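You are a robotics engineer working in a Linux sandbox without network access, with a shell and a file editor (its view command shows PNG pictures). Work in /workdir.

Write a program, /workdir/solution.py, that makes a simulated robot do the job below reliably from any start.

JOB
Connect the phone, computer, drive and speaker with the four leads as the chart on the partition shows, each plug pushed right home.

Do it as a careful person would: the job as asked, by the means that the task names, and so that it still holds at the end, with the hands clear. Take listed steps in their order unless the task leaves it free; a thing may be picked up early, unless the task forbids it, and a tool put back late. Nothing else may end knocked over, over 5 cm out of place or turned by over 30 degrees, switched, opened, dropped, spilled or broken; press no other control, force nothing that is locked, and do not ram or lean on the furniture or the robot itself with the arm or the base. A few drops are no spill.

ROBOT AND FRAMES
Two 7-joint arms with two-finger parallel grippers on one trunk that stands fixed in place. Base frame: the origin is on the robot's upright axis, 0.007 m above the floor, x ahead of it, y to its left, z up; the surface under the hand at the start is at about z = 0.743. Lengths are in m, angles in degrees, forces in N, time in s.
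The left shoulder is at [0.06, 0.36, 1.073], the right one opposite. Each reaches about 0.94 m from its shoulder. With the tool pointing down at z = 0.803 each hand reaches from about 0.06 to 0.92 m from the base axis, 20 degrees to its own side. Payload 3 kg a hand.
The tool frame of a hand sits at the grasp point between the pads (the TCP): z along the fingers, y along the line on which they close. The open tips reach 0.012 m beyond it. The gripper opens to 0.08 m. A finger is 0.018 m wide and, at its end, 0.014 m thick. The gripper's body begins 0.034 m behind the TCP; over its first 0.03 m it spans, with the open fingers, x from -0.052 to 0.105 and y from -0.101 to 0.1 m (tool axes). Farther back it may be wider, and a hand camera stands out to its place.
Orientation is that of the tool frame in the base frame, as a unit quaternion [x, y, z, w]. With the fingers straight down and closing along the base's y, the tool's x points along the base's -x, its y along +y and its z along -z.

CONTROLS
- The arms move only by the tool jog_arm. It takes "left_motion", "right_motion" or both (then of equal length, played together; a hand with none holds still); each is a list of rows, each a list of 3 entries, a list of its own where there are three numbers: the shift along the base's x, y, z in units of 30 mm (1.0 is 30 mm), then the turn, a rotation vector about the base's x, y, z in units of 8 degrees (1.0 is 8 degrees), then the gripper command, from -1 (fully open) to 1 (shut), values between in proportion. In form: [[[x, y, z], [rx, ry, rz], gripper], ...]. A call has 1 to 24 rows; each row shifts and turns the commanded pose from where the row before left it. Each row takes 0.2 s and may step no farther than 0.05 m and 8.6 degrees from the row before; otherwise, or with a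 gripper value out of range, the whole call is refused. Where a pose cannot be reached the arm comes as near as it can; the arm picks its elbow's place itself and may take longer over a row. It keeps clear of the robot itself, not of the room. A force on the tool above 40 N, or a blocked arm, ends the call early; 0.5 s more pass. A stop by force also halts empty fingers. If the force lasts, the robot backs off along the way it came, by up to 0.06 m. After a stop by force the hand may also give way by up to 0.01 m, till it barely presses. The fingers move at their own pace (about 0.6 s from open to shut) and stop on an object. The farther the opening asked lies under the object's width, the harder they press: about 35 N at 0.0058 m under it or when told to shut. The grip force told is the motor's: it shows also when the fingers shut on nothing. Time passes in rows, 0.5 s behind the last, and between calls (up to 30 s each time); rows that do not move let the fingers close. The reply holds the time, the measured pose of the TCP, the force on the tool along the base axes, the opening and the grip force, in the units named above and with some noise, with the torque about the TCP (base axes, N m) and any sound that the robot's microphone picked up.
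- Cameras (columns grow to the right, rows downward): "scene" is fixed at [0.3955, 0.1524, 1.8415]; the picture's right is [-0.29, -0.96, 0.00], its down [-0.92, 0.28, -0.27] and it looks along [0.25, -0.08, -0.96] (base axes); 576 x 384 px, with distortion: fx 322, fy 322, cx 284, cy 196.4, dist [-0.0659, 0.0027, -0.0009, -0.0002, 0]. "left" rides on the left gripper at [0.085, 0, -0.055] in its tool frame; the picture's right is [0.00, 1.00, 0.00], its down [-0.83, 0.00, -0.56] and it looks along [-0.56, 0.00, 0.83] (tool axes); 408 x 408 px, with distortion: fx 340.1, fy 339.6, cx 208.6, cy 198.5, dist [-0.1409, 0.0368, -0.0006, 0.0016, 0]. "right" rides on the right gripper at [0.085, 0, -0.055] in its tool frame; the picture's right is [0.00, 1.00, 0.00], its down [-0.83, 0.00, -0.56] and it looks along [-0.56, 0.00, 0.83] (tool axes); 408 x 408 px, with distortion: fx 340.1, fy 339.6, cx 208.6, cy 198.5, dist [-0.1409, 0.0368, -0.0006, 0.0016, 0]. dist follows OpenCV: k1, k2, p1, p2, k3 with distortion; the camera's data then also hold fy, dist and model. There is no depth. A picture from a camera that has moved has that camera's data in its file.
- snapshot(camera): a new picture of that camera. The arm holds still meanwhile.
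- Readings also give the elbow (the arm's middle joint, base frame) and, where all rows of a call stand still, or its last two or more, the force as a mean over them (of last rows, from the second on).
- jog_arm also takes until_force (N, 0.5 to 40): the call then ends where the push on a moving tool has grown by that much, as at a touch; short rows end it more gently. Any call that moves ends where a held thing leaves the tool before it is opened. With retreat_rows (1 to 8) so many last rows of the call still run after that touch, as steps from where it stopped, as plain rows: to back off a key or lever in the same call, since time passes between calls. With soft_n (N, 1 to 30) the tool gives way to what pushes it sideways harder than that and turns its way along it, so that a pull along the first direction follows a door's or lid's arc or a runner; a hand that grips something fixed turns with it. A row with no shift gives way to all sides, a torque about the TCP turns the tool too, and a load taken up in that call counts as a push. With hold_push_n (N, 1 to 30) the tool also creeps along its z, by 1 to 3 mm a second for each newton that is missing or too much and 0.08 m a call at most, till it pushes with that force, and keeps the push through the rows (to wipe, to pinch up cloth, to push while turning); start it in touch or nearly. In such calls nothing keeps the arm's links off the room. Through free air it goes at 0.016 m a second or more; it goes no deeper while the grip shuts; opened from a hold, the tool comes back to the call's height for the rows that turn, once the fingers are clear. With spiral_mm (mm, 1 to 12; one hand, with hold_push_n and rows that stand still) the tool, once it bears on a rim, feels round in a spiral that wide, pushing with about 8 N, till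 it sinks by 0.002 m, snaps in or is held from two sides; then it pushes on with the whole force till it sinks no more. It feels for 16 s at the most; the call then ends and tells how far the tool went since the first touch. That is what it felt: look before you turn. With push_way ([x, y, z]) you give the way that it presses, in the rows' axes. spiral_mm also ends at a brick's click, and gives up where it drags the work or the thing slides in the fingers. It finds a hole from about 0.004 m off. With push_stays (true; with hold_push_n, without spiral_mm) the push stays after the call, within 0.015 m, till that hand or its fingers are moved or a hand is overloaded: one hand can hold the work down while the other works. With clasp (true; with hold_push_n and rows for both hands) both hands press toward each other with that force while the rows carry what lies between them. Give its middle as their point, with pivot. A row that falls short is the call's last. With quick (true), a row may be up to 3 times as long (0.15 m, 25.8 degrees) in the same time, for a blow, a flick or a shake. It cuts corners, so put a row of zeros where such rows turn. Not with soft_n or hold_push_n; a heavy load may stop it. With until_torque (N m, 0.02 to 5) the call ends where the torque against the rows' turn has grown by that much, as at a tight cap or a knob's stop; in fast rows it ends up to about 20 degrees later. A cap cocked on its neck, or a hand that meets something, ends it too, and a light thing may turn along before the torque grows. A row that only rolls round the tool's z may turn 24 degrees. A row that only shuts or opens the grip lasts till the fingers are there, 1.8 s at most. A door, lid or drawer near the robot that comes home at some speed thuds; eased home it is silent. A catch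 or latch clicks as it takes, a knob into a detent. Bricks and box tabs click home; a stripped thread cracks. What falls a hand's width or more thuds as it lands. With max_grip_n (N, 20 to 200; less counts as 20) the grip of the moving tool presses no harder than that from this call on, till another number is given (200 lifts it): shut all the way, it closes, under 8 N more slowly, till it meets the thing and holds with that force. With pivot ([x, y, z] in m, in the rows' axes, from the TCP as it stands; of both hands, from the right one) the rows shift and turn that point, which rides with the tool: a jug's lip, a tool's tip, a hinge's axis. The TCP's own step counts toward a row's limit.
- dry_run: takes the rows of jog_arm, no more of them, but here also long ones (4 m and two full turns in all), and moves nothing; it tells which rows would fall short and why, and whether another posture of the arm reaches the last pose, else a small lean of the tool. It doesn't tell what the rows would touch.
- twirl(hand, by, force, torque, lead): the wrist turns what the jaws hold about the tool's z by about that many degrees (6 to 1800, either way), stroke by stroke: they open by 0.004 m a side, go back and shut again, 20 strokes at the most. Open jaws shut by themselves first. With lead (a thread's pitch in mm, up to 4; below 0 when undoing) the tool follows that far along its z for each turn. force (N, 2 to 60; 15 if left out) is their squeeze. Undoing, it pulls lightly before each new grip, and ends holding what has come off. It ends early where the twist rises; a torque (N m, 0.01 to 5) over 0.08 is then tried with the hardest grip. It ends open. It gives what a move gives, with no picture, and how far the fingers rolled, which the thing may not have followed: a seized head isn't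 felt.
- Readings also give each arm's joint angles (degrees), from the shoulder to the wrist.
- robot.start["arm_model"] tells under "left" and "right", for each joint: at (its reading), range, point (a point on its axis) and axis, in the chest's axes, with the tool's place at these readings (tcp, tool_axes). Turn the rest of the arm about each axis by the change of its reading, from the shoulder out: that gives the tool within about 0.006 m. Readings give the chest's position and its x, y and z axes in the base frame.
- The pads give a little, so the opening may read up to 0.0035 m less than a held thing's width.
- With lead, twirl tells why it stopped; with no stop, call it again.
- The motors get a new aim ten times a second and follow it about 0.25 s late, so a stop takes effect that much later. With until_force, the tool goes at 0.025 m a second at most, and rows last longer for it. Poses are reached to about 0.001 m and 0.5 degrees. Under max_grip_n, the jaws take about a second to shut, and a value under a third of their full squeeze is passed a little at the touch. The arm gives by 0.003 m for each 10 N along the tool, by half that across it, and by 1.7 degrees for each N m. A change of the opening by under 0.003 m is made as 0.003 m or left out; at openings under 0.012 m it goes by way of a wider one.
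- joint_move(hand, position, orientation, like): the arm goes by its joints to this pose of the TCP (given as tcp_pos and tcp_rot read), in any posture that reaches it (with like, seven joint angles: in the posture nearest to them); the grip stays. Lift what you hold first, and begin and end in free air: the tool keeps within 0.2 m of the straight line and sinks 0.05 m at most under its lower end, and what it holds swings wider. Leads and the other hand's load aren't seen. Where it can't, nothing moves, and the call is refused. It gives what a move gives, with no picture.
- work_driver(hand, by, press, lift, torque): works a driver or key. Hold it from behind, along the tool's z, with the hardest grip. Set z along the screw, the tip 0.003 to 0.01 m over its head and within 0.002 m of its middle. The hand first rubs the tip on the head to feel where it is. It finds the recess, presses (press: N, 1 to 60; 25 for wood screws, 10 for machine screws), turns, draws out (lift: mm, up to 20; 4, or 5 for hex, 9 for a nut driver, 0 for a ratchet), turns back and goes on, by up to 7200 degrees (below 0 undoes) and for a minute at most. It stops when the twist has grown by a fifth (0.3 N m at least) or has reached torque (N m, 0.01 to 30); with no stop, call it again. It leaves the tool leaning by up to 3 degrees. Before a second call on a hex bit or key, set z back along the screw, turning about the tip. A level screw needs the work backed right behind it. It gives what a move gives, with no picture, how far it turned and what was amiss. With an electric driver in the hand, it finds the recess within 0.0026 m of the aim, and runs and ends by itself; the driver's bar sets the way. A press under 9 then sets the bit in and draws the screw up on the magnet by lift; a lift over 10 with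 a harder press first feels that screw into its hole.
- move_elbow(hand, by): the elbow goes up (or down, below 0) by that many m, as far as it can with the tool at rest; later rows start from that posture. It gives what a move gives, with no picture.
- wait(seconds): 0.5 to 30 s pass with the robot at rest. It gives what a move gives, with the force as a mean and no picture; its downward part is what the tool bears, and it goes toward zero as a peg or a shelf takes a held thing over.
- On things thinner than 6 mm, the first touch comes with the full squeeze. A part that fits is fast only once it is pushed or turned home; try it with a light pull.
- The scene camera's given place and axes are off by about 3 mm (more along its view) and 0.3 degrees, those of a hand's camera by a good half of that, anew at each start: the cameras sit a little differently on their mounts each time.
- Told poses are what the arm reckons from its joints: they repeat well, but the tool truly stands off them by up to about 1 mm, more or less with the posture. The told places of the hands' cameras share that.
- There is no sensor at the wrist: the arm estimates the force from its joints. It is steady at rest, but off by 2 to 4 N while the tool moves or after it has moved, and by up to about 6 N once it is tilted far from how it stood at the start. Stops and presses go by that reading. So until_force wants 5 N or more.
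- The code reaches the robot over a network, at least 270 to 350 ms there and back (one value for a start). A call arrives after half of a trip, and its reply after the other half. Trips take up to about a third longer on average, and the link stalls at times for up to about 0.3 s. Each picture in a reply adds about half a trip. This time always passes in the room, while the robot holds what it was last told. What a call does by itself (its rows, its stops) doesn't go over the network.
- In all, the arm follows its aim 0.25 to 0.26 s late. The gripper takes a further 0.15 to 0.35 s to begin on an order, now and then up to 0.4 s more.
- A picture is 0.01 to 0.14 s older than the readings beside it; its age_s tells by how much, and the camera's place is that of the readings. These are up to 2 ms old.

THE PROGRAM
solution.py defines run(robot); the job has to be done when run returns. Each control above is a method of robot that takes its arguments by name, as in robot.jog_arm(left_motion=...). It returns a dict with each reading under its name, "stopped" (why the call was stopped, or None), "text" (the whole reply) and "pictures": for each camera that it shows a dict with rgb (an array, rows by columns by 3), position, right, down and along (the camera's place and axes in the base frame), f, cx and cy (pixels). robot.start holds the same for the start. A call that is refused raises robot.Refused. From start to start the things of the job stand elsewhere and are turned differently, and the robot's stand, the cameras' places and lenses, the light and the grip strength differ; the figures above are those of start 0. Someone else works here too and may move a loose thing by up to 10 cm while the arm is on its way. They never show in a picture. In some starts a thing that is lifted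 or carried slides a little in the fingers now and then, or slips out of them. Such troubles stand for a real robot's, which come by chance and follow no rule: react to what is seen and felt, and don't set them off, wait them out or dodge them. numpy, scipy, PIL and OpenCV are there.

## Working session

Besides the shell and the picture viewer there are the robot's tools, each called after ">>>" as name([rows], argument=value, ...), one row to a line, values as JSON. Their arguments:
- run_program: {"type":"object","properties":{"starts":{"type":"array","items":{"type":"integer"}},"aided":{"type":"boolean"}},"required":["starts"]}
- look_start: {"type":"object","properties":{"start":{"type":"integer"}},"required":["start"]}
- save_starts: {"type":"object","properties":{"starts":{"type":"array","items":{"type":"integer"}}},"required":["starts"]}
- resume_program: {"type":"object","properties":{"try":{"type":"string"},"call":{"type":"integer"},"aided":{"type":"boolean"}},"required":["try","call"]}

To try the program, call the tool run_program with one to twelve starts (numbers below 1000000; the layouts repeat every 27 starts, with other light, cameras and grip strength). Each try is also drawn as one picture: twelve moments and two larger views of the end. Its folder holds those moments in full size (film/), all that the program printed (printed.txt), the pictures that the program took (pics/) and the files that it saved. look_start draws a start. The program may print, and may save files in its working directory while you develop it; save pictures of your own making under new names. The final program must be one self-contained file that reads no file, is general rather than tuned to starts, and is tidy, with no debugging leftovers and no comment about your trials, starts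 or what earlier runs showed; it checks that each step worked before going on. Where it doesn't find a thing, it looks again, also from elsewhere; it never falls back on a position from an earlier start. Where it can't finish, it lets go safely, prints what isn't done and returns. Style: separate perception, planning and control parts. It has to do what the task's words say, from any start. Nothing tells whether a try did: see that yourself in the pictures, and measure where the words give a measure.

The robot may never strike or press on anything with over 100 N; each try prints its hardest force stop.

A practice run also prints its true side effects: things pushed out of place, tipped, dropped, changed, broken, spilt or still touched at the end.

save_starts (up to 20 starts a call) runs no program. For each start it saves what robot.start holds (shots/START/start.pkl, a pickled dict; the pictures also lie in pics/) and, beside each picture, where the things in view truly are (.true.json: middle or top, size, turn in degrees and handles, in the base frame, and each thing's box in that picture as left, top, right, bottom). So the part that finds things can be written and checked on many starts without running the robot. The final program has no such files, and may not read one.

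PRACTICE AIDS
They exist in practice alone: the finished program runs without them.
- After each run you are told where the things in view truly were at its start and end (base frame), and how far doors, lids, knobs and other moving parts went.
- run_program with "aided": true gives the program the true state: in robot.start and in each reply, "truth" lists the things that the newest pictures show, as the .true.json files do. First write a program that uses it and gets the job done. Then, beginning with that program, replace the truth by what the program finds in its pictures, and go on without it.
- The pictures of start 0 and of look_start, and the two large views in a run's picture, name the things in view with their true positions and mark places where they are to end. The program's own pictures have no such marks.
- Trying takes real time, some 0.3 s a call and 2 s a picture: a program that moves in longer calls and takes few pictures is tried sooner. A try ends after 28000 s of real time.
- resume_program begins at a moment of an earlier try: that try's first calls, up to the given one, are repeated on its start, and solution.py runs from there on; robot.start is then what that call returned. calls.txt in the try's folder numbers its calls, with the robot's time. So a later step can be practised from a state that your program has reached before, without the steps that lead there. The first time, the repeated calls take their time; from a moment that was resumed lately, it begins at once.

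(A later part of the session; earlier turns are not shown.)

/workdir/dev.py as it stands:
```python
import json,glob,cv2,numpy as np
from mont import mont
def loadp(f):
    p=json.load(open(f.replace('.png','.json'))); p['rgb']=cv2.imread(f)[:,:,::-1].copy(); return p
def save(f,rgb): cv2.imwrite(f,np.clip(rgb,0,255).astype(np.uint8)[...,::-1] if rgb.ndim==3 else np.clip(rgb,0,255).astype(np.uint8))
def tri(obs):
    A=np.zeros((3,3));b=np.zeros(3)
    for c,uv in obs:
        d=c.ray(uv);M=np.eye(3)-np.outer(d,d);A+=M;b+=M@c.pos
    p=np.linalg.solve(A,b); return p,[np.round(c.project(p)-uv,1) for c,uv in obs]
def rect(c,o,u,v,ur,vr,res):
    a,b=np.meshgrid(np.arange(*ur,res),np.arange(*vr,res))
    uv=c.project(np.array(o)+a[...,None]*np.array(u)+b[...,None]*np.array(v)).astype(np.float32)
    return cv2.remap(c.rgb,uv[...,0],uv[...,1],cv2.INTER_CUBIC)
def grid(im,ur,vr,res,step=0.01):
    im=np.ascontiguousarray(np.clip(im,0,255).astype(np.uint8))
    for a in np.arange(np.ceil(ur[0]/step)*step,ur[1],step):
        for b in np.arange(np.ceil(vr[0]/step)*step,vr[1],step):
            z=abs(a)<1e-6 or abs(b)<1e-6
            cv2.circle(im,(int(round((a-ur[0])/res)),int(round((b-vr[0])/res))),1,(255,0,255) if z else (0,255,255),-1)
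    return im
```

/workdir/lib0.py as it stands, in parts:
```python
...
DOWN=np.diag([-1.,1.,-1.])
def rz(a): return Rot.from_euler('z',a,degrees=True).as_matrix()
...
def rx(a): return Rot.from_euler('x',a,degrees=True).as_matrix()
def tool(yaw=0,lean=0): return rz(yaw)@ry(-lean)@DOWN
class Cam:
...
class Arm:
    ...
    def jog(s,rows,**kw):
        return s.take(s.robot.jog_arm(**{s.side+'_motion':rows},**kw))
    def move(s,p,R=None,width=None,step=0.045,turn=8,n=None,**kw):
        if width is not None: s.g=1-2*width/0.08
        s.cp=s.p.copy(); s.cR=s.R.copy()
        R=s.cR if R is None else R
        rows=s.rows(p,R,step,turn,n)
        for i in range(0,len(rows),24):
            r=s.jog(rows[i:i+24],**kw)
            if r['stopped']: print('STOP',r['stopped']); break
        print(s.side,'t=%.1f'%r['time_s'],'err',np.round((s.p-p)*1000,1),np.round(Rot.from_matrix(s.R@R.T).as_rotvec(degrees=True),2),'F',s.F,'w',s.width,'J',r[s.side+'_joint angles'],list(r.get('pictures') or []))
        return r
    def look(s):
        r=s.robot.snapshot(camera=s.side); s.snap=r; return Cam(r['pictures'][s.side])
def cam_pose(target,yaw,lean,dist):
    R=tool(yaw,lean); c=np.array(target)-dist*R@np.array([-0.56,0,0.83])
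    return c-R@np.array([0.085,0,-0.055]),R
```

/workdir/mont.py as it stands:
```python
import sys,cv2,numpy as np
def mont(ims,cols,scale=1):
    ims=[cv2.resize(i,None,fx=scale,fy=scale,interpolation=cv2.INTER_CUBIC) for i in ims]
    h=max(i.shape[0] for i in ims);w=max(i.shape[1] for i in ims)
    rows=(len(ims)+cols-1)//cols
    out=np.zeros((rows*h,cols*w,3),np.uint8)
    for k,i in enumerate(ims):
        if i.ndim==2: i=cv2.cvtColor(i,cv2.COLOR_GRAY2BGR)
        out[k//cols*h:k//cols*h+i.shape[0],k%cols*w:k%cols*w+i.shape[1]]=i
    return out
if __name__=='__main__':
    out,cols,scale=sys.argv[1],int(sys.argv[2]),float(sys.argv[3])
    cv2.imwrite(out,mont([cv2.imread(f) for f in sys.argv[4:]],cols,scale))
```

View /workdir/tmp/a.png

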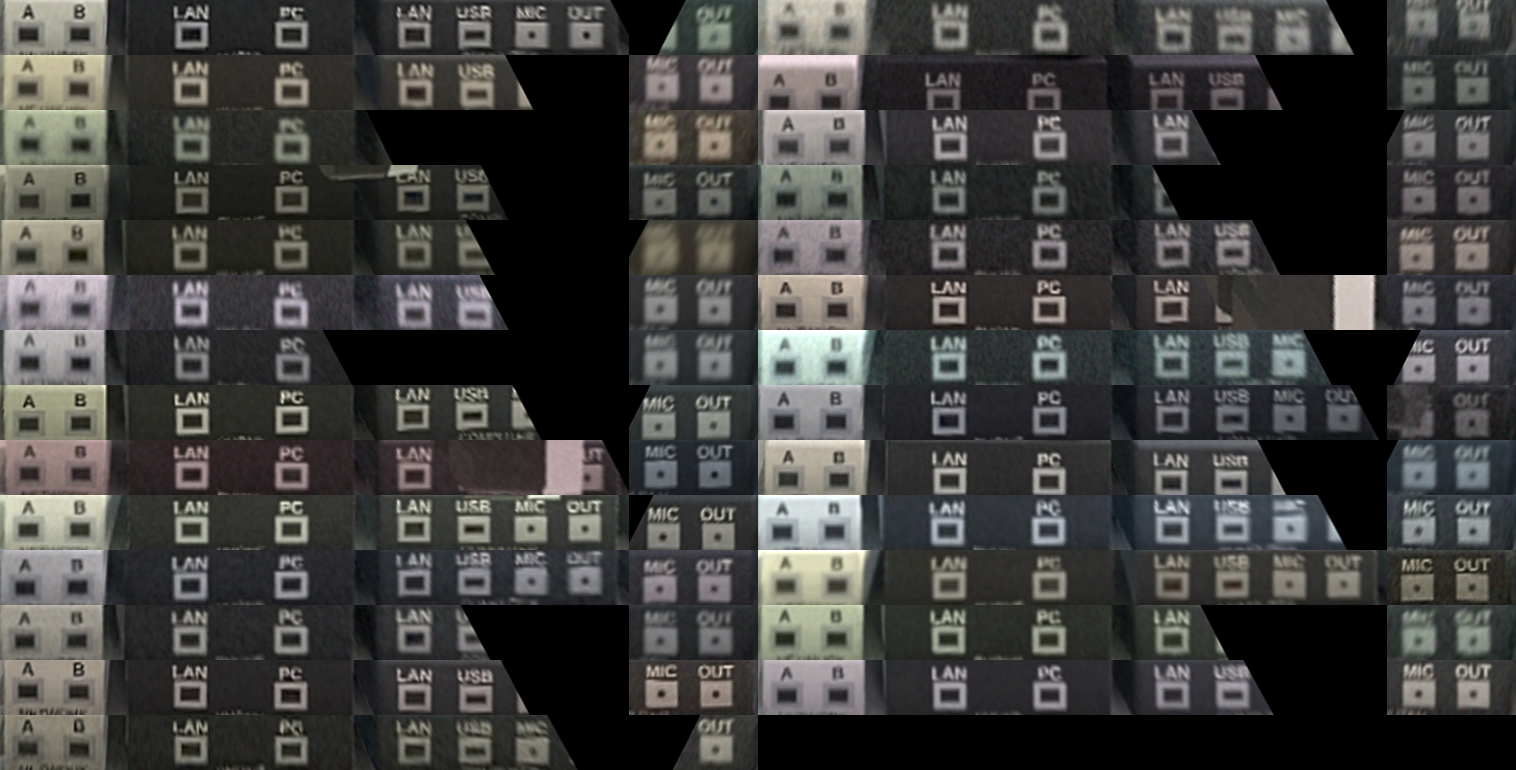

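View /workdir/tmp/b.png

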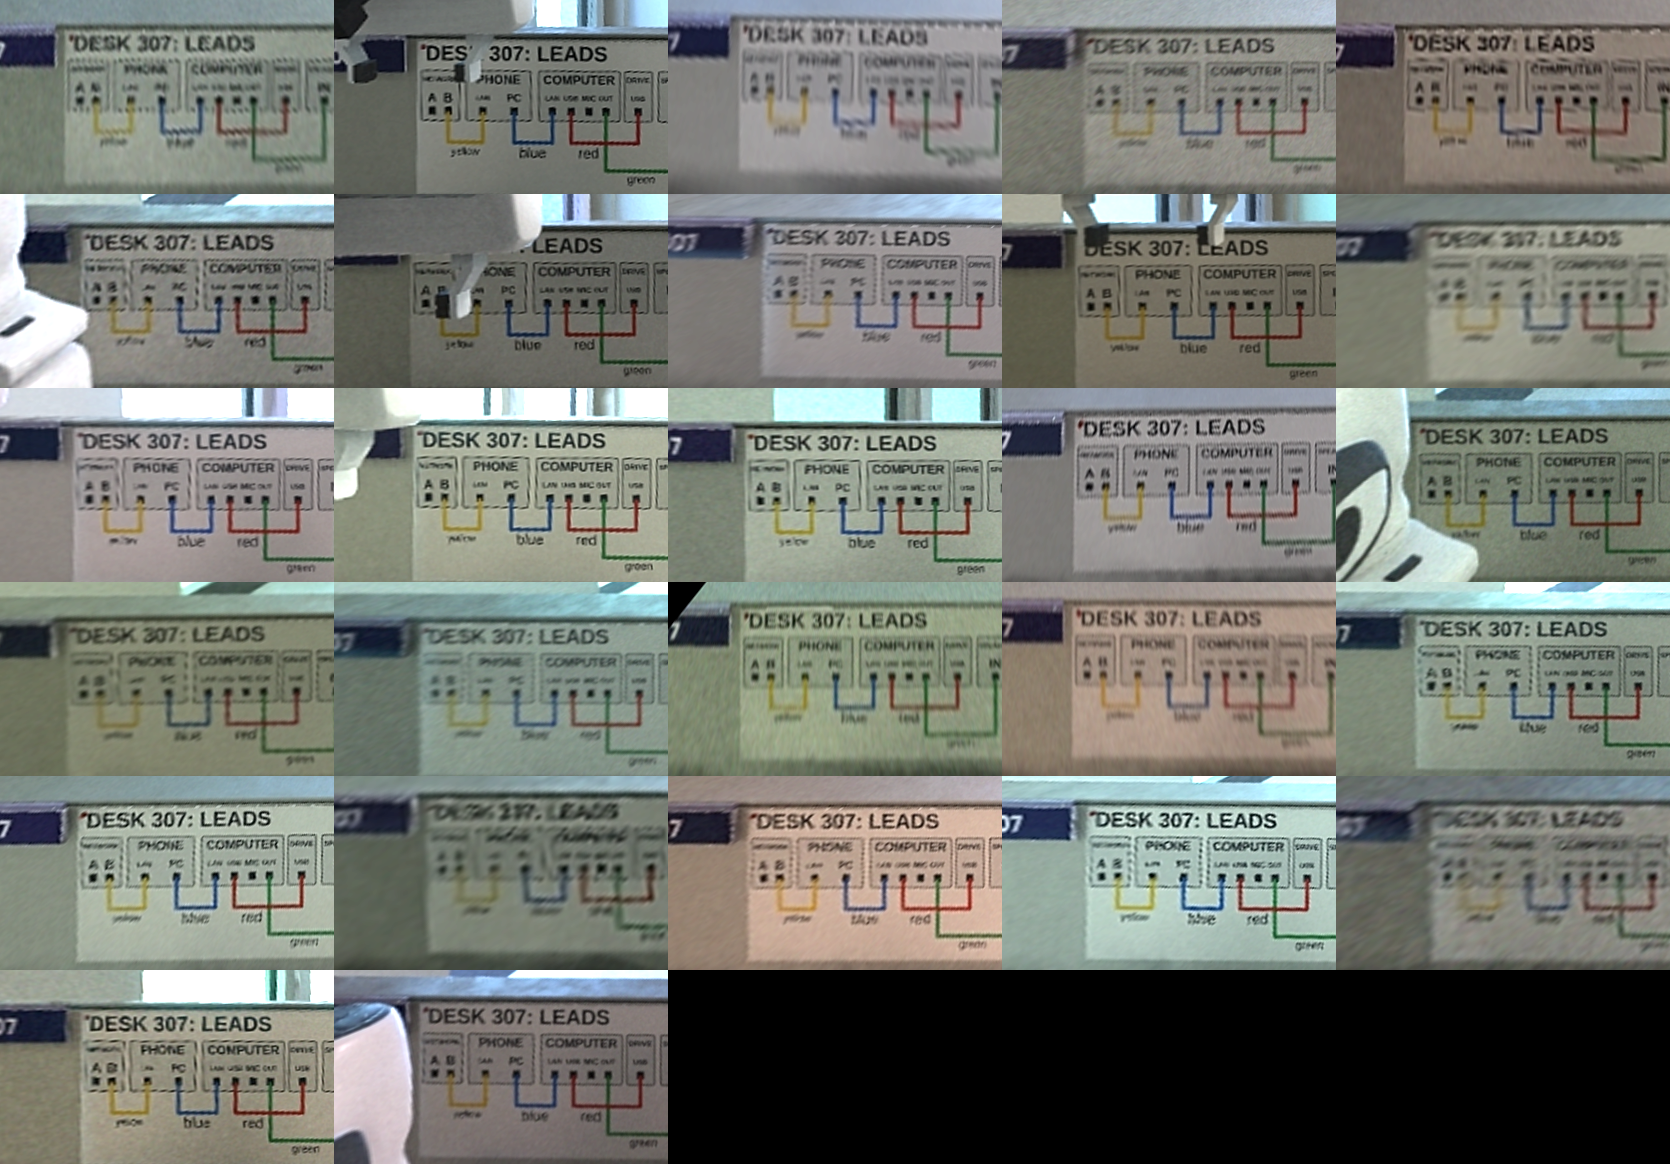

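>>> run_program(starts=[0])

```text
start 0: the program ran to its end; ended at 38 s after 25 calls; force stops 0; side effects: none; picture: runs/008_start0/film.png
truly, at the start (base frame, m): yellow lead middle [0.59, 0.187, 0.748]; yellow plug middle [0.522, 0.367, 0.749], turned 19.0 degrees; yellow plug middle [0.648, 0.004, 0.749], turned -167.0 degrees; green lead middle [0.513, 0.021, 0.746]; green plug middle [0.524, 0.213, 0.748], turned -6.0 degrees; green plug middle [0.465, -0.163, 0.748], turned 159.0 degrees; blue lead middle [0.606, 0.128, 0.748]; blue plug middle [0.64, 0.31, 0.749], turned 19.0 degrees; blue plug middle [0.572, -0.059, 0.749], turned 178.0 degrees; red lead middle [0.614, 0.031, 0.746]; red plug middle [0.622, 0.221, 0.748], turned -1.0 degrees; red plug middle [0.608, -0.159, 0.748], turned -179.0 degrees; ink cartridge middle [0.587, -0.222, 0.774], turned -87.0 degrees; ink cartridge middle [0.586, -0.256, 0.774], turned 93.0 degrees; ink cartridge middle [0.59, -0.29, 0.774], turned -87.0 degrees; ink cartridge middle [0.589, -0.324, 0.774], turned 93.0 degrees
truly, at the end (base frame, m): yellow lead middle [0.59, 0.187, 0.748]; yellow plug middle [0.522, 0.367, 0.749], turned 19.0 degrees; yellow plug middle [0.648, 0.004, 0.749], turned -167.0 degrees; green lead middle [0.513, 0.021, 0.746]; green plug middle [0.524, 0.213, 0.748], turned -6.0 degrees; green plug middle [0.465, -0.163, 0.748], turned 159.0 degrees; blue lead middle [0.606, 0.128, 0.748]; blue plug middle [0.572, -0.059, 0.749], turned 178.0 degrees; red lead middle [0.614, 0.031, 0.746]; red plug middle [0.608, -0.159, 0.748], turned -179.0 degrees; ink cartridge middle [0.589, -0.324, 0.774], turned 93.0 degrees; ink cartridge middle [0.59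, -0.29, 0.774], turned -87.0 degrees; ink cartridge middle [0.586, -0.256, 0.774], turned 93.0 degrees; ink cartridge middle [0.587, -0.222, 0.774], turned -87.0 degrees; cartridge holder middle [0.588, -0.273, 0.752], turned -87.0 degrees; printer cover middle [0.755, -0.555, 0.938], turned to 120.0 degrees (shut 0.0, open 125.0)
truly, parts that move: printer cover turns from 0 (shut) to 125 (open) degrees: 120 at the start, 120 to 120 on the way, 120 at the end
left t=1.1 err [-0.1 -0.   0.8] [-0.1   0.17  0.02] F [ 0.4  1.5 -0.5] w 0.08 J [5.0, -19.1, 4.9, 137.4, 5.1, 76.6, 10.5] []
right t=3.2 err [-0.6  0.2 -0.4] [-0.3  -0.17  0.16] F [ 1.3 -0.1 -0.8] w 0.08 J [21.3, 0.4, 15.2, 117.1, 8.1, 75.2, 30.8] []
right t=6.7 err [ 0.2 -0.8  0.3] [ 0.57  0.01 -0.02] F [1.5 0.7 0.6] w 0.08 J [7.7, -11.0, 0.1, 143.6, 0.8, 47.4, 4.5] []
right t=9.1 err [0.9 0.8 0.4] [-0.56  0.29 -0.31] F [ 0.5 -0.8  0.8] w 0.08 J [21.1, 7.7, -14.5, 152.8, -51.3, 0.2, 55.8] []
right t=13.2 err [ 0.1 -0.1 -1.2] [-0.12 -0.3  -0.03] F [ 0.7 -0.5  0.7] w 0.08 J [43.1, 31.9, -17.2, 100.3, -5.9, 55.4, 118.8] []
right t=17.1 err [-0.7  0.4  0.6] [ 0.12 -0.11  0.21] F [ 0.9 -0.2 -0.5] w 0.08 J [27.7, -12.0, -19.5, 143.7, -5.3, 47.5, 9.1] []
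right t=18.8 err [ 0.2 -0.4 -0.8] [ 0.   -0.11  0.  ] F [ 1.1  0.1 -0.5] w 0.08 J [19.3, -43.1, -18.6, 159.0, -14.1, 63.2, 11.9] []
left t=21.2 err [-0.6  0.5 -0.3] [0.23 0.28 0.16] F [ 0.4  0.4 -0.3] w 0.08 J [13.6, 30.1, 4.5, 103.6, -3.4, 46.8, 82.9] []
left t=23.1 err [-0.   0.3 -0.7] [ 0.23 -0.2  -0.13] F [ 0.1  0.6 -1.2] w 0.08 J [32.3, 47.7, -9.7, 84.0, -14.7, 55.8, 117.1] []
left t=25.4 err [0.1 0.1 0.6] [-0.44 -0.2  -0.3 ] F [-0.1  0.2 -0.7] w 0.08 J [15.5, 24.9, -5.2, 113.3, -11.1, 39.3, 81.8] []
left t=27.8 err [-0.5 -0.7 -1. ] [0.01 0.16 0.17] F [ 3.8  0.8 -1. ] w 0.08 J [9.5, -3.1, -8.7, 143.5, -0.8, 39.7, 84.3] []
left t=31.6 err [ 0.8 -0.4  1. ] [ 0.23  0.12 -0.36] F [ 0.5 -0.4 -1.7] w 0.08 J [2.6, 11.8, -7.6, 123.6, 2.0, 44.8, -3.9] []
left t=35.3 err [-0.3  1.1 -0.9] [-0.18 -0.29  0.38] F [-0.5  0.6 -1.3] w 0.08 J [38.3, 12.3, -15.6, 123.7, -79.8, 15.9, 100.9] []
left t=37.5 err [-0.  -1.3  0.3] [-0.04  0.18 -0.22] F [-0.2  1.6 -1. ] w 0.08 J [0.5, 20.3, 5.3, 112.9, -123.8, -4.4, 117.7] []
```

```bash
cd /workdir; ls runs/008_start0/pics/*.png | tr '\n' ' '; python3 - <<'E'
from dev import *
fs=sorted(glob.glob('runs/008_start0/pics/*.png'))[3:]
cv2.imwrite('tmp/a.png',mont([cv2.imread(f)[::-1,::-1] for f in fs],4))
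from lib0 import *
C=[Cam(loadp(f)) for f in fs]
O=np.array([0.688,0.012,0.743]); R=rz(2.77); ims=[]
for k,v in [(5,.19),(6,.19),(6,.27),(6,.315)]:
    ur,vr=(-0.02,0.18),(-0.12,0.01)
    ims.append(grid(rect(C[k],O+v*R[:,1],R[:,0],[0,0,-1],ur,vr,0.0005)*2.,ur,vr,0.0005))
save('tmp/b.png',mont(ims,4))
E
```

```text
runs/008_start0/pics/000_left.png runs/008_start0/pics/000_right.png runs/008_start0/pics/000_scene.png runs/008_start0/pics/003_left.png runs/008_start0/pics/004_right.png runs/008_start0/pics/007_right.png runs/008_start0/pics/009_right.png runs/008_start0/pics/012_right.png runs/008_start0/pics/018_left.png runs/008_start0/pics/021_left.png runs/008_start0/pics/023_left.png runs/008_start0/pics/026_left.png runs/008_start0/pics/028_left.png runs/008_start0/pics/031_left.png 
```

View /workdir/tmp/a.png

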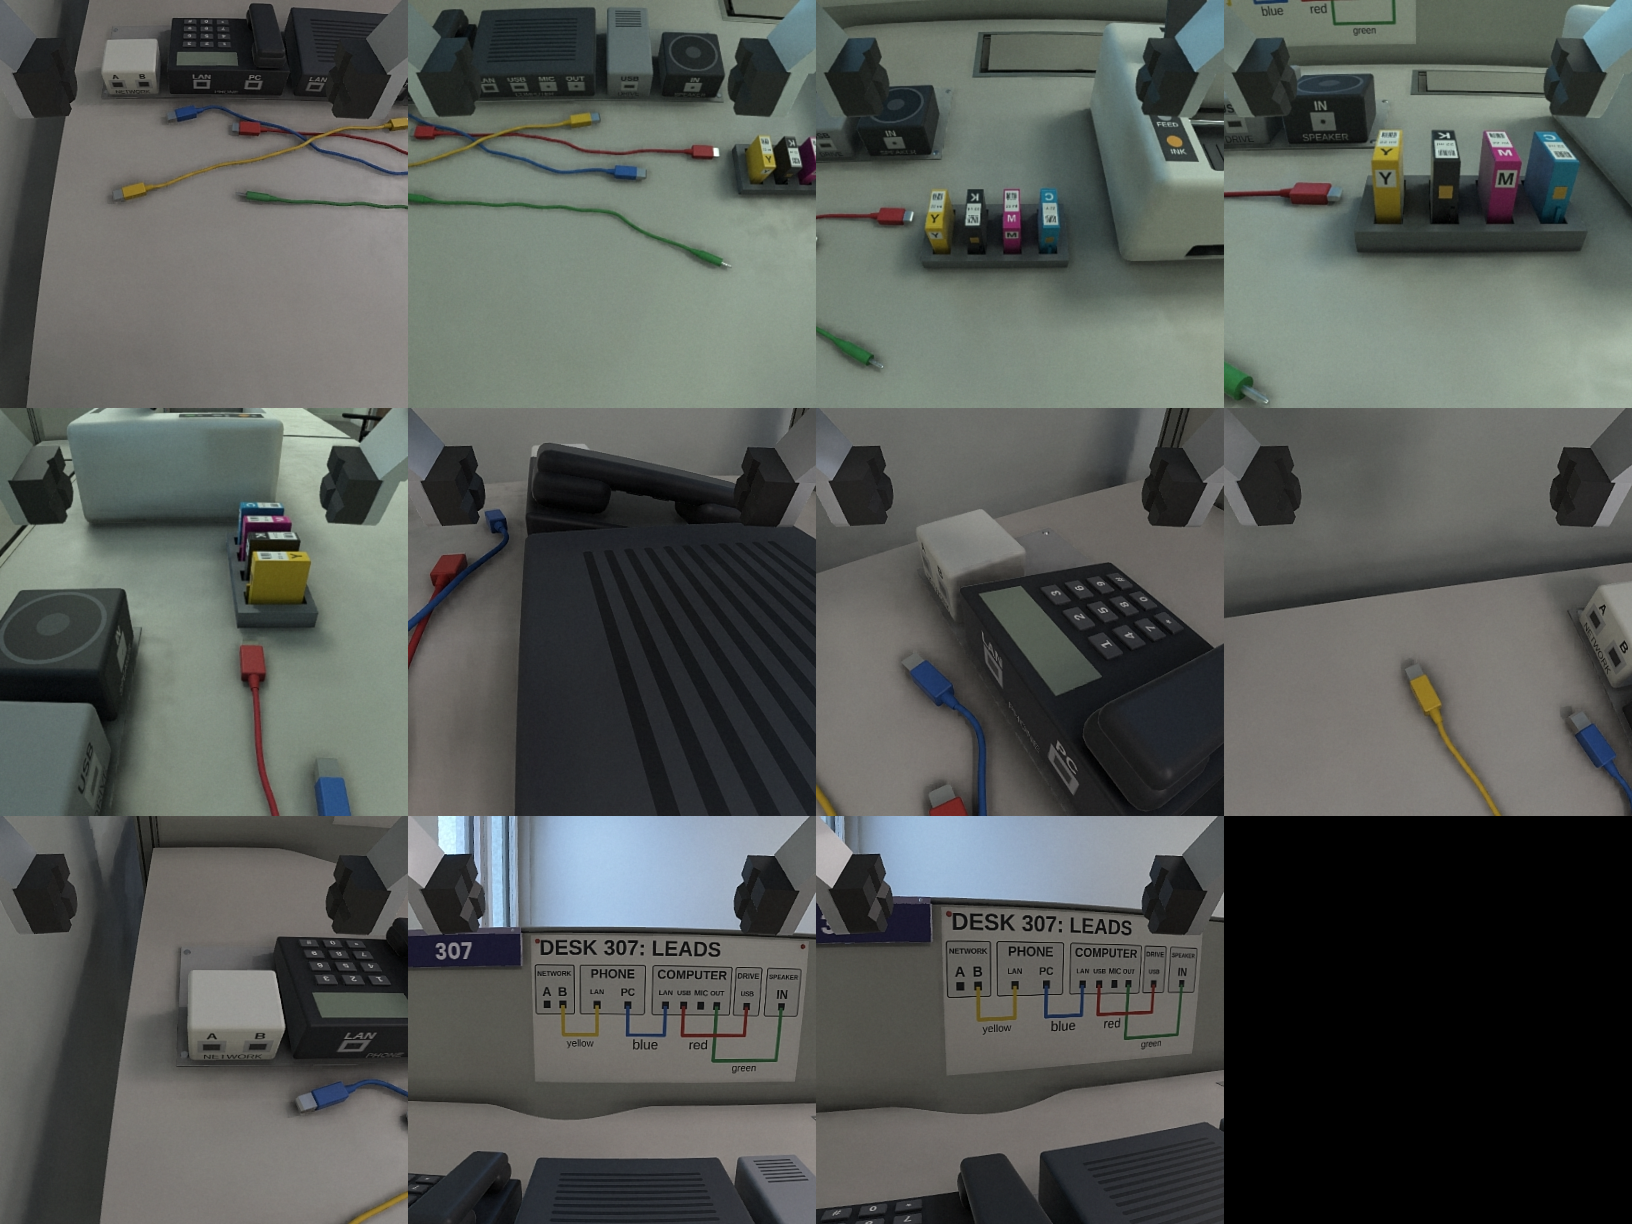

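View /workdir/tmp/b.png

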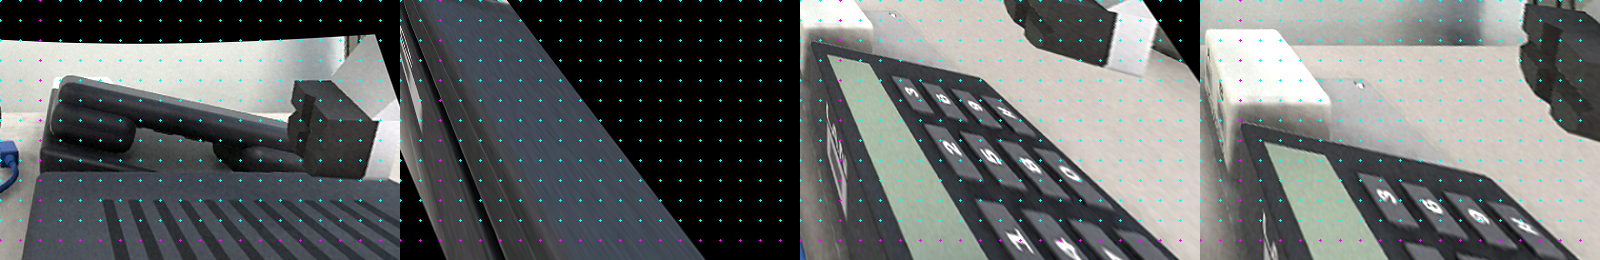

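```bash
cd /workdir; python3 - <<'E'
from row0 import *
ims=[];pts=[]
# undistorted view onto the plane of the fingers' rear face (tool x = 0.009)
acc=[]
for s in range(27):
    d=pickle.load(open(f'shots/{s}/start.pkl','rb'))
    for k in ['left','right']:
        c=Cam(d['pictures'][k]); R=Rot.from_quat(d[k+'_tcp_rot']).as_matrix(); p=np.array(d[k+'_tcp_pos'])
        if s<3: print(np.round((c.pos-p)@R,4),c.K[0],c.dist,d[k+'_grip_width'])
        im=rect(c,p+.009*R[:,0],R[:,1],R[:,2],(-.062,.062),(-.03,.02),.0002); acc.append(im)
        ims.append(np.hstack([im[:,:150],im[:,-150:]]))
m=np.median(acc,0).astype(np.uint8)
ims=[grid(i*1.5,(-.062,-.032),(-.03,.02),.0002,.005) for i in ims[:17]+[np.hstack([m[:,:150],m[:,-150:]])]]
save('tmp/a.png',mont(ims,6))
E
```

```text
[ 0.0845  0.0006 -0.0552] [340.1   0.  208.6] [-0.1409  0.0368 -0.0006  0.0016  0.    ] 0.08
[ 0.0847 -0.0007 -0.0555] [340.1   0.  208.6] [-0.1409  0.0368 -0.0006  0.0016  0.    ] 0.08
[ 0.0843  0.0007 -0.0554] [340.1   0.  208.6] [-0.1409  0.0368 -0.0006  0.0016  0.    ] 0.0801
[ 0.0846 -0.0003 -0.0557] [340.1   0.  208.6] [-0.1409  0.0368 -0.0006  0.0016  0.    ] 0.0801
[ 0.0846  0.0006 -0.055 ] [340.1   0.  208.6] [-0.1409  0.0368 -0.0006  0.0016  0.    ] 0.08
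[ 0.0848 -0.0009 -0.0557] [340.1   0.  208.6] [-0.1409  0.0368 -0.0006  0.0016  0.    ] 0.08
```

View /workdir/tmp/a.png

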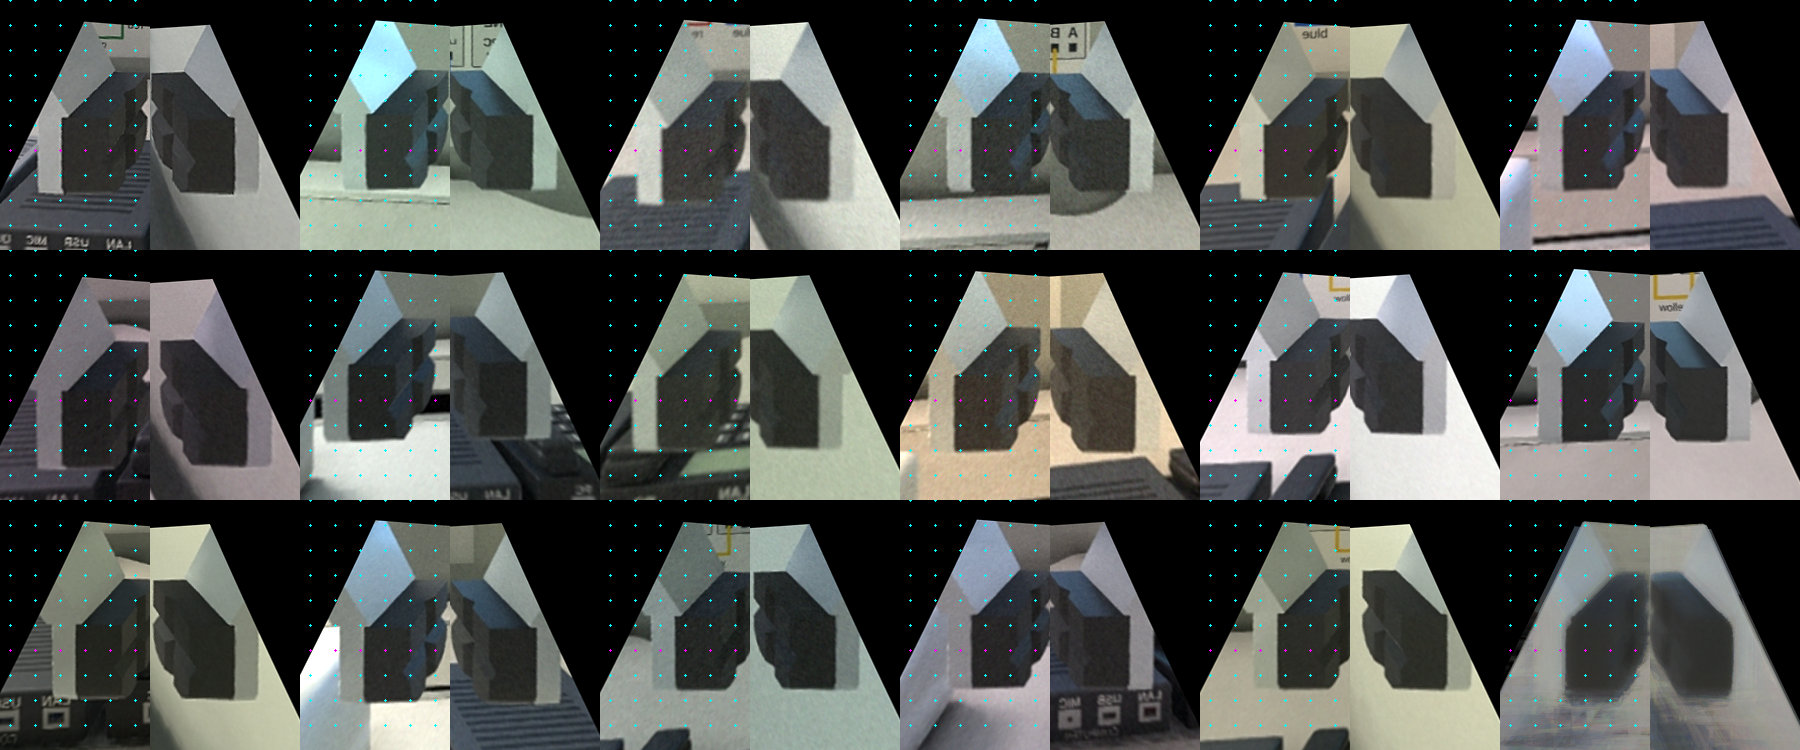

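```bash
cd /workdir; cat > ecommon.py <<'E'

np.set_printoptions(suppress=True)
def tr(A,name):
    for t in A.snap['truth']:
        if t['name']==name: print('   ',t['centre'],t['yaw'],t['tilt'],t['foot_top_z'],end='')
    print()
def show(A,tag=''):
    r=A.r
    print(tag,'t=%.1f'%r['time_s'],np.round(A.p*1000,1),np.round(Rot.from_matrix(A.R@DOWN.T).as_euler('ZYX',degrees=True),1),'F',A.F,'w',A.width,(r['stopped'] or '')[:150],{k:v for k,v in r.items() if not k.startswith(('left','right','chest','time','text','stopped','pictures','truth'))})
E
sed -i "s/^        print(s.side,'t=/        if kw.get('v') or np.linalg.norm(s.p-p)>0.003 and not kw: print(s.side,'t=/; s/if r\['stopped'\]: print('STOP',r\['stopped'\]); break/if r['stopped']: break/" lib0.py
cat > e4.py <<'E'
def pick(L,xy,yaw,lean,back,roll=0):
    h=rz(yaw)[:,0]; p=np.array([*xy,0.743])-back*h
    R=rz(yaw)@rx(roll)@tool(0,lean)
    L.move(p+[0,0,0.08],R,width=0.032)
    L.move(p+[0,0,0.022],R)
    L.move(p+[0,0,0.005],R,step=0.0015,until_force=6); show(L,'touch')
    L.move(L.p+[0,0,0.0007],R)
    L.g=1; L.jog([[[0,0,0],[0,0,0],1]]); show(L,'shut'); z=L.p[2]-.743
    c=L.look(); print('cam',(c.pos-L.p)@L.R)
    L.move(L.p+[0,0,0.05],R)
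    return z
def trial(L,S,dz,lean,name,reach,offs):
    R=tool(2.8,lean); n=rz(2.8)[:,0]; t=rz(2.8)[:,1]; S=np.array(S)+[0,0,dz]
    L.move(S-0.1*n+[0,0,0.02],R); c=L.look(); tr(L,name); print('cam',(c.pos-L.p)@L.R)
    for a,b in offs:
        q=S+t*a/1000+[0,0,b/1000]
        L.move(q-(reach+.006)*n,R); L.move(q-(reach+.004)*n,R); e0=(L.p-S)@rz(2.8)*1000
        L.move(L.p+.012*n,R,step=.002,until_force=10); print(name,a,b,np.round(e0,1),np.round((L.p-S+reach*n)@rz(2.8)*1000,1),L.F,bool(L.r['stopped']))
        L.move(L.p-.012*n,R)
    L.move(S-(reach+.004)*n,R); L.look(); tr(L,name); show(L)
    L.move(L.p+.04*n,R,step=.002,until_force=28); show(L,'home'); print(np.round((L.p-S+reach*n)@rz(2.8)*1000,1)); L.look(); tr(L,name)
    L.move(L.p,width=0.028); L.move(L.p+[-.005,0,0.05],R);L.look(); tr(L,name)
def run(robot):
    L=Arm(robot,'left'); Rr=Arm(robot,'right')
    offs=[(0,0),(0,1),(0,2),(0,3),(0,-1),(0,-2),(0,-3),(1.5,0),(3,0),(-1.5,0),(-3,0)]
    z=pick(Rr,(0.608,-0.159),-89,6,0.001,-6)
    trial(Rr,[0.6915,-0.060,0.770],z-.005,6,'red plug',0.0245,offs)
    Rr.move([.38,-.36,1.05],tool(0,0))
    z=pick(L,(0.524,0.213),84,6,0.004)
    trial(L,[0.688,0.012,0.770],z-.005,6,'green plug',0.030,offs)
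    L.move(*cam_pose([.54,.1,.743],0,-15,0.42),width=.08); L.look()
E
cat lib0.py ecommon.py e4.py > solution.py
```

```text
(no output)
```

>>> run_program(starts=[0], aided=true)

```text
start 0: the program ran to its end; ended at 181 s after 123 calls; force stops 1, the hardest at 103 N; side effects: none; picture: runs/009_start0/film.png
truly, at the start (base frame, m): yellow lead middle [0.59, 0.187, 0.748]; yellow plug middle [0.522, 0.367, 0.749], turned 19.0 degrees; yellow plug middle [0.648, 0.004, 0.749], turned -167.0 degrees; green lead middle [0.513, 0.021, 0.746]; green plug middle [0.524, 0.213, 0.748], turned -6.0 degrees; green plug middle [0.465, -0.163, 0.748], turned 159.0 degrees; blue lead middle [0.606, 0.128, 0.748]; blue plug middle [0.64, 0.31, 0.749], turned 19.0 degrees; blue plug middle [0.572, -0.059, 0.749], turned 178.0 degrees; red lead middle [0.614, 0.031, 0.746]; red plug middle [0.622, 0.221, 0.748], turned -1.0 degrees; red plug middle [0.608, -0.159, 0.748], turned -179.0 degrees; ink cartridge middle [0.587, -0.222, 0.774], turned -87.0 degrees; ink cartridge middle [0.586, -0.256, 0.774], turned 93.0 degrees; ink cartridge middle [0.59, -0.29, 0.774], turned -87.0 degrees; ink cartridge middle [0.589, -0.324, 0.774], turned 93.0 degrees
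truly, at the end (base frame, m): yellow lead middle [0.59, 0.187, 0.748]; yellow plug middle [0.522, 0.367, 0.749], turned 19.0 degrees; yellow plug middle [0.648, 0.004, 0.749], turned -167.0 degrees; green lead middle [0.534, -0.096, 0.752]; green plug middle [0.677, 0.013, 0.77], turned -87.0 degrees; green plug middle [0.436, -0.259, 0.748], turned 157.0 degrees; blue lead middle [0.606, 0.128, 0.748]; blue plug middle [0.64, 0.31, 0.749], turned 19.0 degrees; blue plug middle [0.572, -0.059, 0.749], turned 178.0 degrees; red lead middle [0.614, 0.031, 0.746]; red plug middle [0.622, 0.221, 0.748], turned -1.0 degrees; red plug middle [0.608, -0.159, 0.748], turned -179.0 degrees; ink cartridge middle [0.589, -0.324, 0.774], turned 93.0 degrees; ink cartridge middle [0.59, -0.29, 0.774], turned -87.0 degrees; ink cartridge middle [0.586, -0.256, 0.774], turned 93.0 degrees; ink cartridge middle [0.587, -0.222, 0.774], turned -87.0 degrees
touch t=99.0 [523.2 209.6 756.3] [84.  -6.2 -0.2] F [ 0.7 -0.2 -0.4] w 0.0316 stopped in row 8 (left hand): the force on the tool changed by as much as was asked; the commanded pose now lies on the row's line, as far along as th {'stops so far': '1, the hardest at 103 N'}
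shut t=101.5 [523.1 208.9 757.3] [84.  -6.2 -0.2] F [ 0.2  0.2 -1.9] w 0.009  {'stops so far': '1, the hardest at 103 N'}
cam [ 0.08451391  0.00044359 -0.05511852]
    [0.593, 0.007, 0.79] -87.0 90 [0.784, 0.797]    [0.43, -0.286, 0.748] 170.0 90 [0.741, 0.755]
cam [ 0.08473809 -0.0003278  -0.05521928]
green plug 0 0 [-33.8  -0.   -0.3] [ 2.   0.2 -0.5] [-0.7  0.1 -1.2] True
green plug 0 1 [-33.7   0.    1.3] [ 5.8  1.1 -0.2] [-8.   3.1 -1.3] False
green plug 0 2 [-34.2  -0.2   1.9] [5.3 0.7 0.1] [-7.   2.2 -2.5] False
left t=124.1 err [ 3.  -0.1  2.4] [-0.12 -0.66 -0.17] F [ 1.9  1.8 -1. ] w 0.009 J [26.3, 45.8, 4.8, 96.9, -12.9, 32.5, 42.7] []
green plug 0 3 [-33.7   0.3   3.3] [5.2 1.1 0. ] [-7.   2.9 -3. ] False
left t=129.6 err [ 2.8 -0.1  3.1] [-0.02 -0.54 -0.05] F [-0.1  0.4 -2.1] w 0.009 J [26.4, 45.7, 4.7, 97.0, -12.8, 32.5, 42.8] []
green plug 0 -1 [-33.9   0.6  -1.2] [ 2.3  0.7 -0.9] [-0.4  0.6 -2.3] True
green plug 0 -2 [-33.1   0.7  -1.5] [ 1.2  0.6 -2. ] [0.1 1.3 0.6] True
green plug 0 -3 [-34.2   0.2  -3.6] [ 1.   0.4 -3.9] [-0.6  1.9 -1.3] True
green plug 1.5 0 [-33.5   0.9   0.1] [ 7.3  1.2 -0.1] [-4.3  1.8 -1. ] False
green plug 3 0 [-34.4   3.1  -0.3] [5.4 1.4 0. ] [-7.7 -2.  -1.8] False
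left t=157.2 err [ 2.5  2.4 -0.2] [ 0.08 -0.42  0.3 ] F [ 1.7  1.7 -0.8] w 0.009 J [26.6, 45.9, 4.2, 97.0, -12.3, 32.4, 42.7] []
green plug -1.5 0 [-34.7  -1.8  -0.2] [ 1.6 -0.4 -0.4] [ 0.5  1.7 -0.5] True
green plug -3 0 [-34.4  -2.9  -0.1] [ 1.1 -3.9 -0.3] [ 0.6 -0.1 -1. ] True
    [0.658, 0.011, 0.77] -87.0 91 [0.763, 0.776]    [0.434, -0.267, 0.748] 162.0 90 [0.742, 0.755]
 t=169.1 [654.6  10.5 778.6] [ 3.  -6.4 -0.1] F [-1.   0.  -1.1] w 0.009  {'stops so far': '1, the hardest at 103 N'}
home t=173.8 [673.2  12.3 779.3] [ 2.9 -5.5  0.1] F [-5.   3.1  1.6] w 0.009 stopped in row 16 (left hand): the force on the tool changed by as much as was asked; the commanded pose now lies on the row's line, as far along as t {'heard': 'snap', 'stops so far': '1, the hardest at 103 N'}
[15.2  1.   0. ]
    [0.677, 0.013, 0.77] -87.0 90 [0.764, 0.776]    [0.436, -0.26, 0.748] 157.0 90 [0.742, 0.755]
    [0.677, 0.013, 0.77] -87.0 90 [0.764, 0.776]    [0.436, -0.259, 0.748] 157.0 90 [0.742, 0.755]
```

```bash
cd /workdir; d=$(ls -d runs/* | tail -1); head -24 $d/printed.txt | cut -c1-250; python3 mont.py tmp/a.png 4 1 $(ls $d/pics/*.png | tail -n +4)
```

```text
right t=4.9 err [ 0.2 -1.   5.2] [ 0.13 -0.84 -0.14] F [-0.1 -1.1  0. ] w 0.0318 J [26.1, 37.1, -5.2, 112.8, -0.9, 37.2, 111.2] []
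touch t=6.6 [ 608.1 -158.3  769.8] [-88.6  -6.   -5.2] F [ 2.5 -0.9 -0.5] w 0.0318 stopped in row 4 (right hand): the force on the tool changed by as much as was asked; the commanded pose now lies on the row's line, as far along as t {'stops so far':
shut t=9.2 [ 607.9 -158.8  771.2] [-88.4  -5.5  -6.2] F [-0.6  0.   2.3] w 0.0  {'stops so far': '1, the hardest at 103 N'}
cam [ 0.08525823 -0.00096916 -0.05567258]
    [0.622, 0.221, 0.748] -1.0 90 [0.743, 0.753]    [0.608, -0.159, 0.748] -179.0 90 [0.743, 0.753]
cam [ 0.08455321 -0.00098844 -0.05559961]
red plug 0 0 [-28.5   0.7   0. ] [ 7.7  0.5 -0.3] [-0.5 -1.4 -0.7] False
red plug 0 1 [-29.    0.2   0.5] [7.9 0.1 1.4] [ 0.1 -0.7 -0.1] False
red plug 0 2 [-28.    0.9   2.7] [8.6 0.2 2.3] [ 0.1  0.3 -0.9] False
red plug 0 3 [-28.8   0.    3.2] [7.7 0.  3.1] [-0.5 -0.6  0.4] False
red plug 0 -1 [-28.    0.5  -1.5] [ 8.1  0.6 -1. ] [-0.9 -0.1  0.5] False
red plug 0 -2 [-28.3   0.6  -2.3] [ 8.1  0.3 -1.7] [ 0.2 -0.4 -1.1] False
red plug 0 -3 [-28.9   1.1  -1.9] [ 7.8  0.2 -2.5] [ 1.6  1.5 -0.3] False
red plug 1.5 0 [-27.8   2.   -0.4] [9.3 1.6 0.2] [1.1 0.6 0.1] False
red plug 3 0 [-28.    3.3  -0.2] [ 8.   2.8 -0.3] [ 0.6 -0.2  1. ] False
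red plug -1.5 0 [-28.1  -1.4   0.6] [ 8.3 -1.4  0.4] [ 0.4 -0.6 -0.1] False
red plug -3 0 [-28.5  -2.   -0.1] [ 7.7 -2.9 -0.1] [ 0.7  0.9 -0.1] False
    [0.622, 0.221, 0.748] -1.0 90 [0.743, 0.753]    [0.608, -0.159, 0.748] -179.0 90 [0.743, 0.753]
 t=79.1 [663.3 -62.  793.3] [ 3.  -6.  -0.4] F [-0.8 -0.6  0.3] w 0.0  {'stops so far': '1, the hardest at 103 N'}
home t=83.8 [682.6 -61.4 793.7] [ 2.6 -5.5 -0.1] F [-4.2 -1.9  0.3] w 0.0 stopped in row 16 (right hand): the force on the tool changed by as much as was asked; the commanded pose now lies on the row's line, as far along as  {'stops so far': '1, the 
[15.5 -1.   0.5]
    [0.622, 0.221, 0.748] -1.0 90 [0.743, 0.753]    [0.608, -0.159, 0.748] -179.0 90 [0.743, 0.753]
    [0.622, 0.221, 0.748] -1.0 90 [0.743, 0.753]    [0.608, -0.159, 0.748] -179.0 90 [0.743, 0.753]
touch t=99.0 [523.2 209.6 756.3] [84.  -6.2 -0.2] F [ 0.7 -0.2 -0.4] w 0.0316 stopped in row 8 (left hand): the force on the tool changed by as much as was asked; the commanded pose now lies on the row's line, as far along as th {'stops so far': '1, 
```

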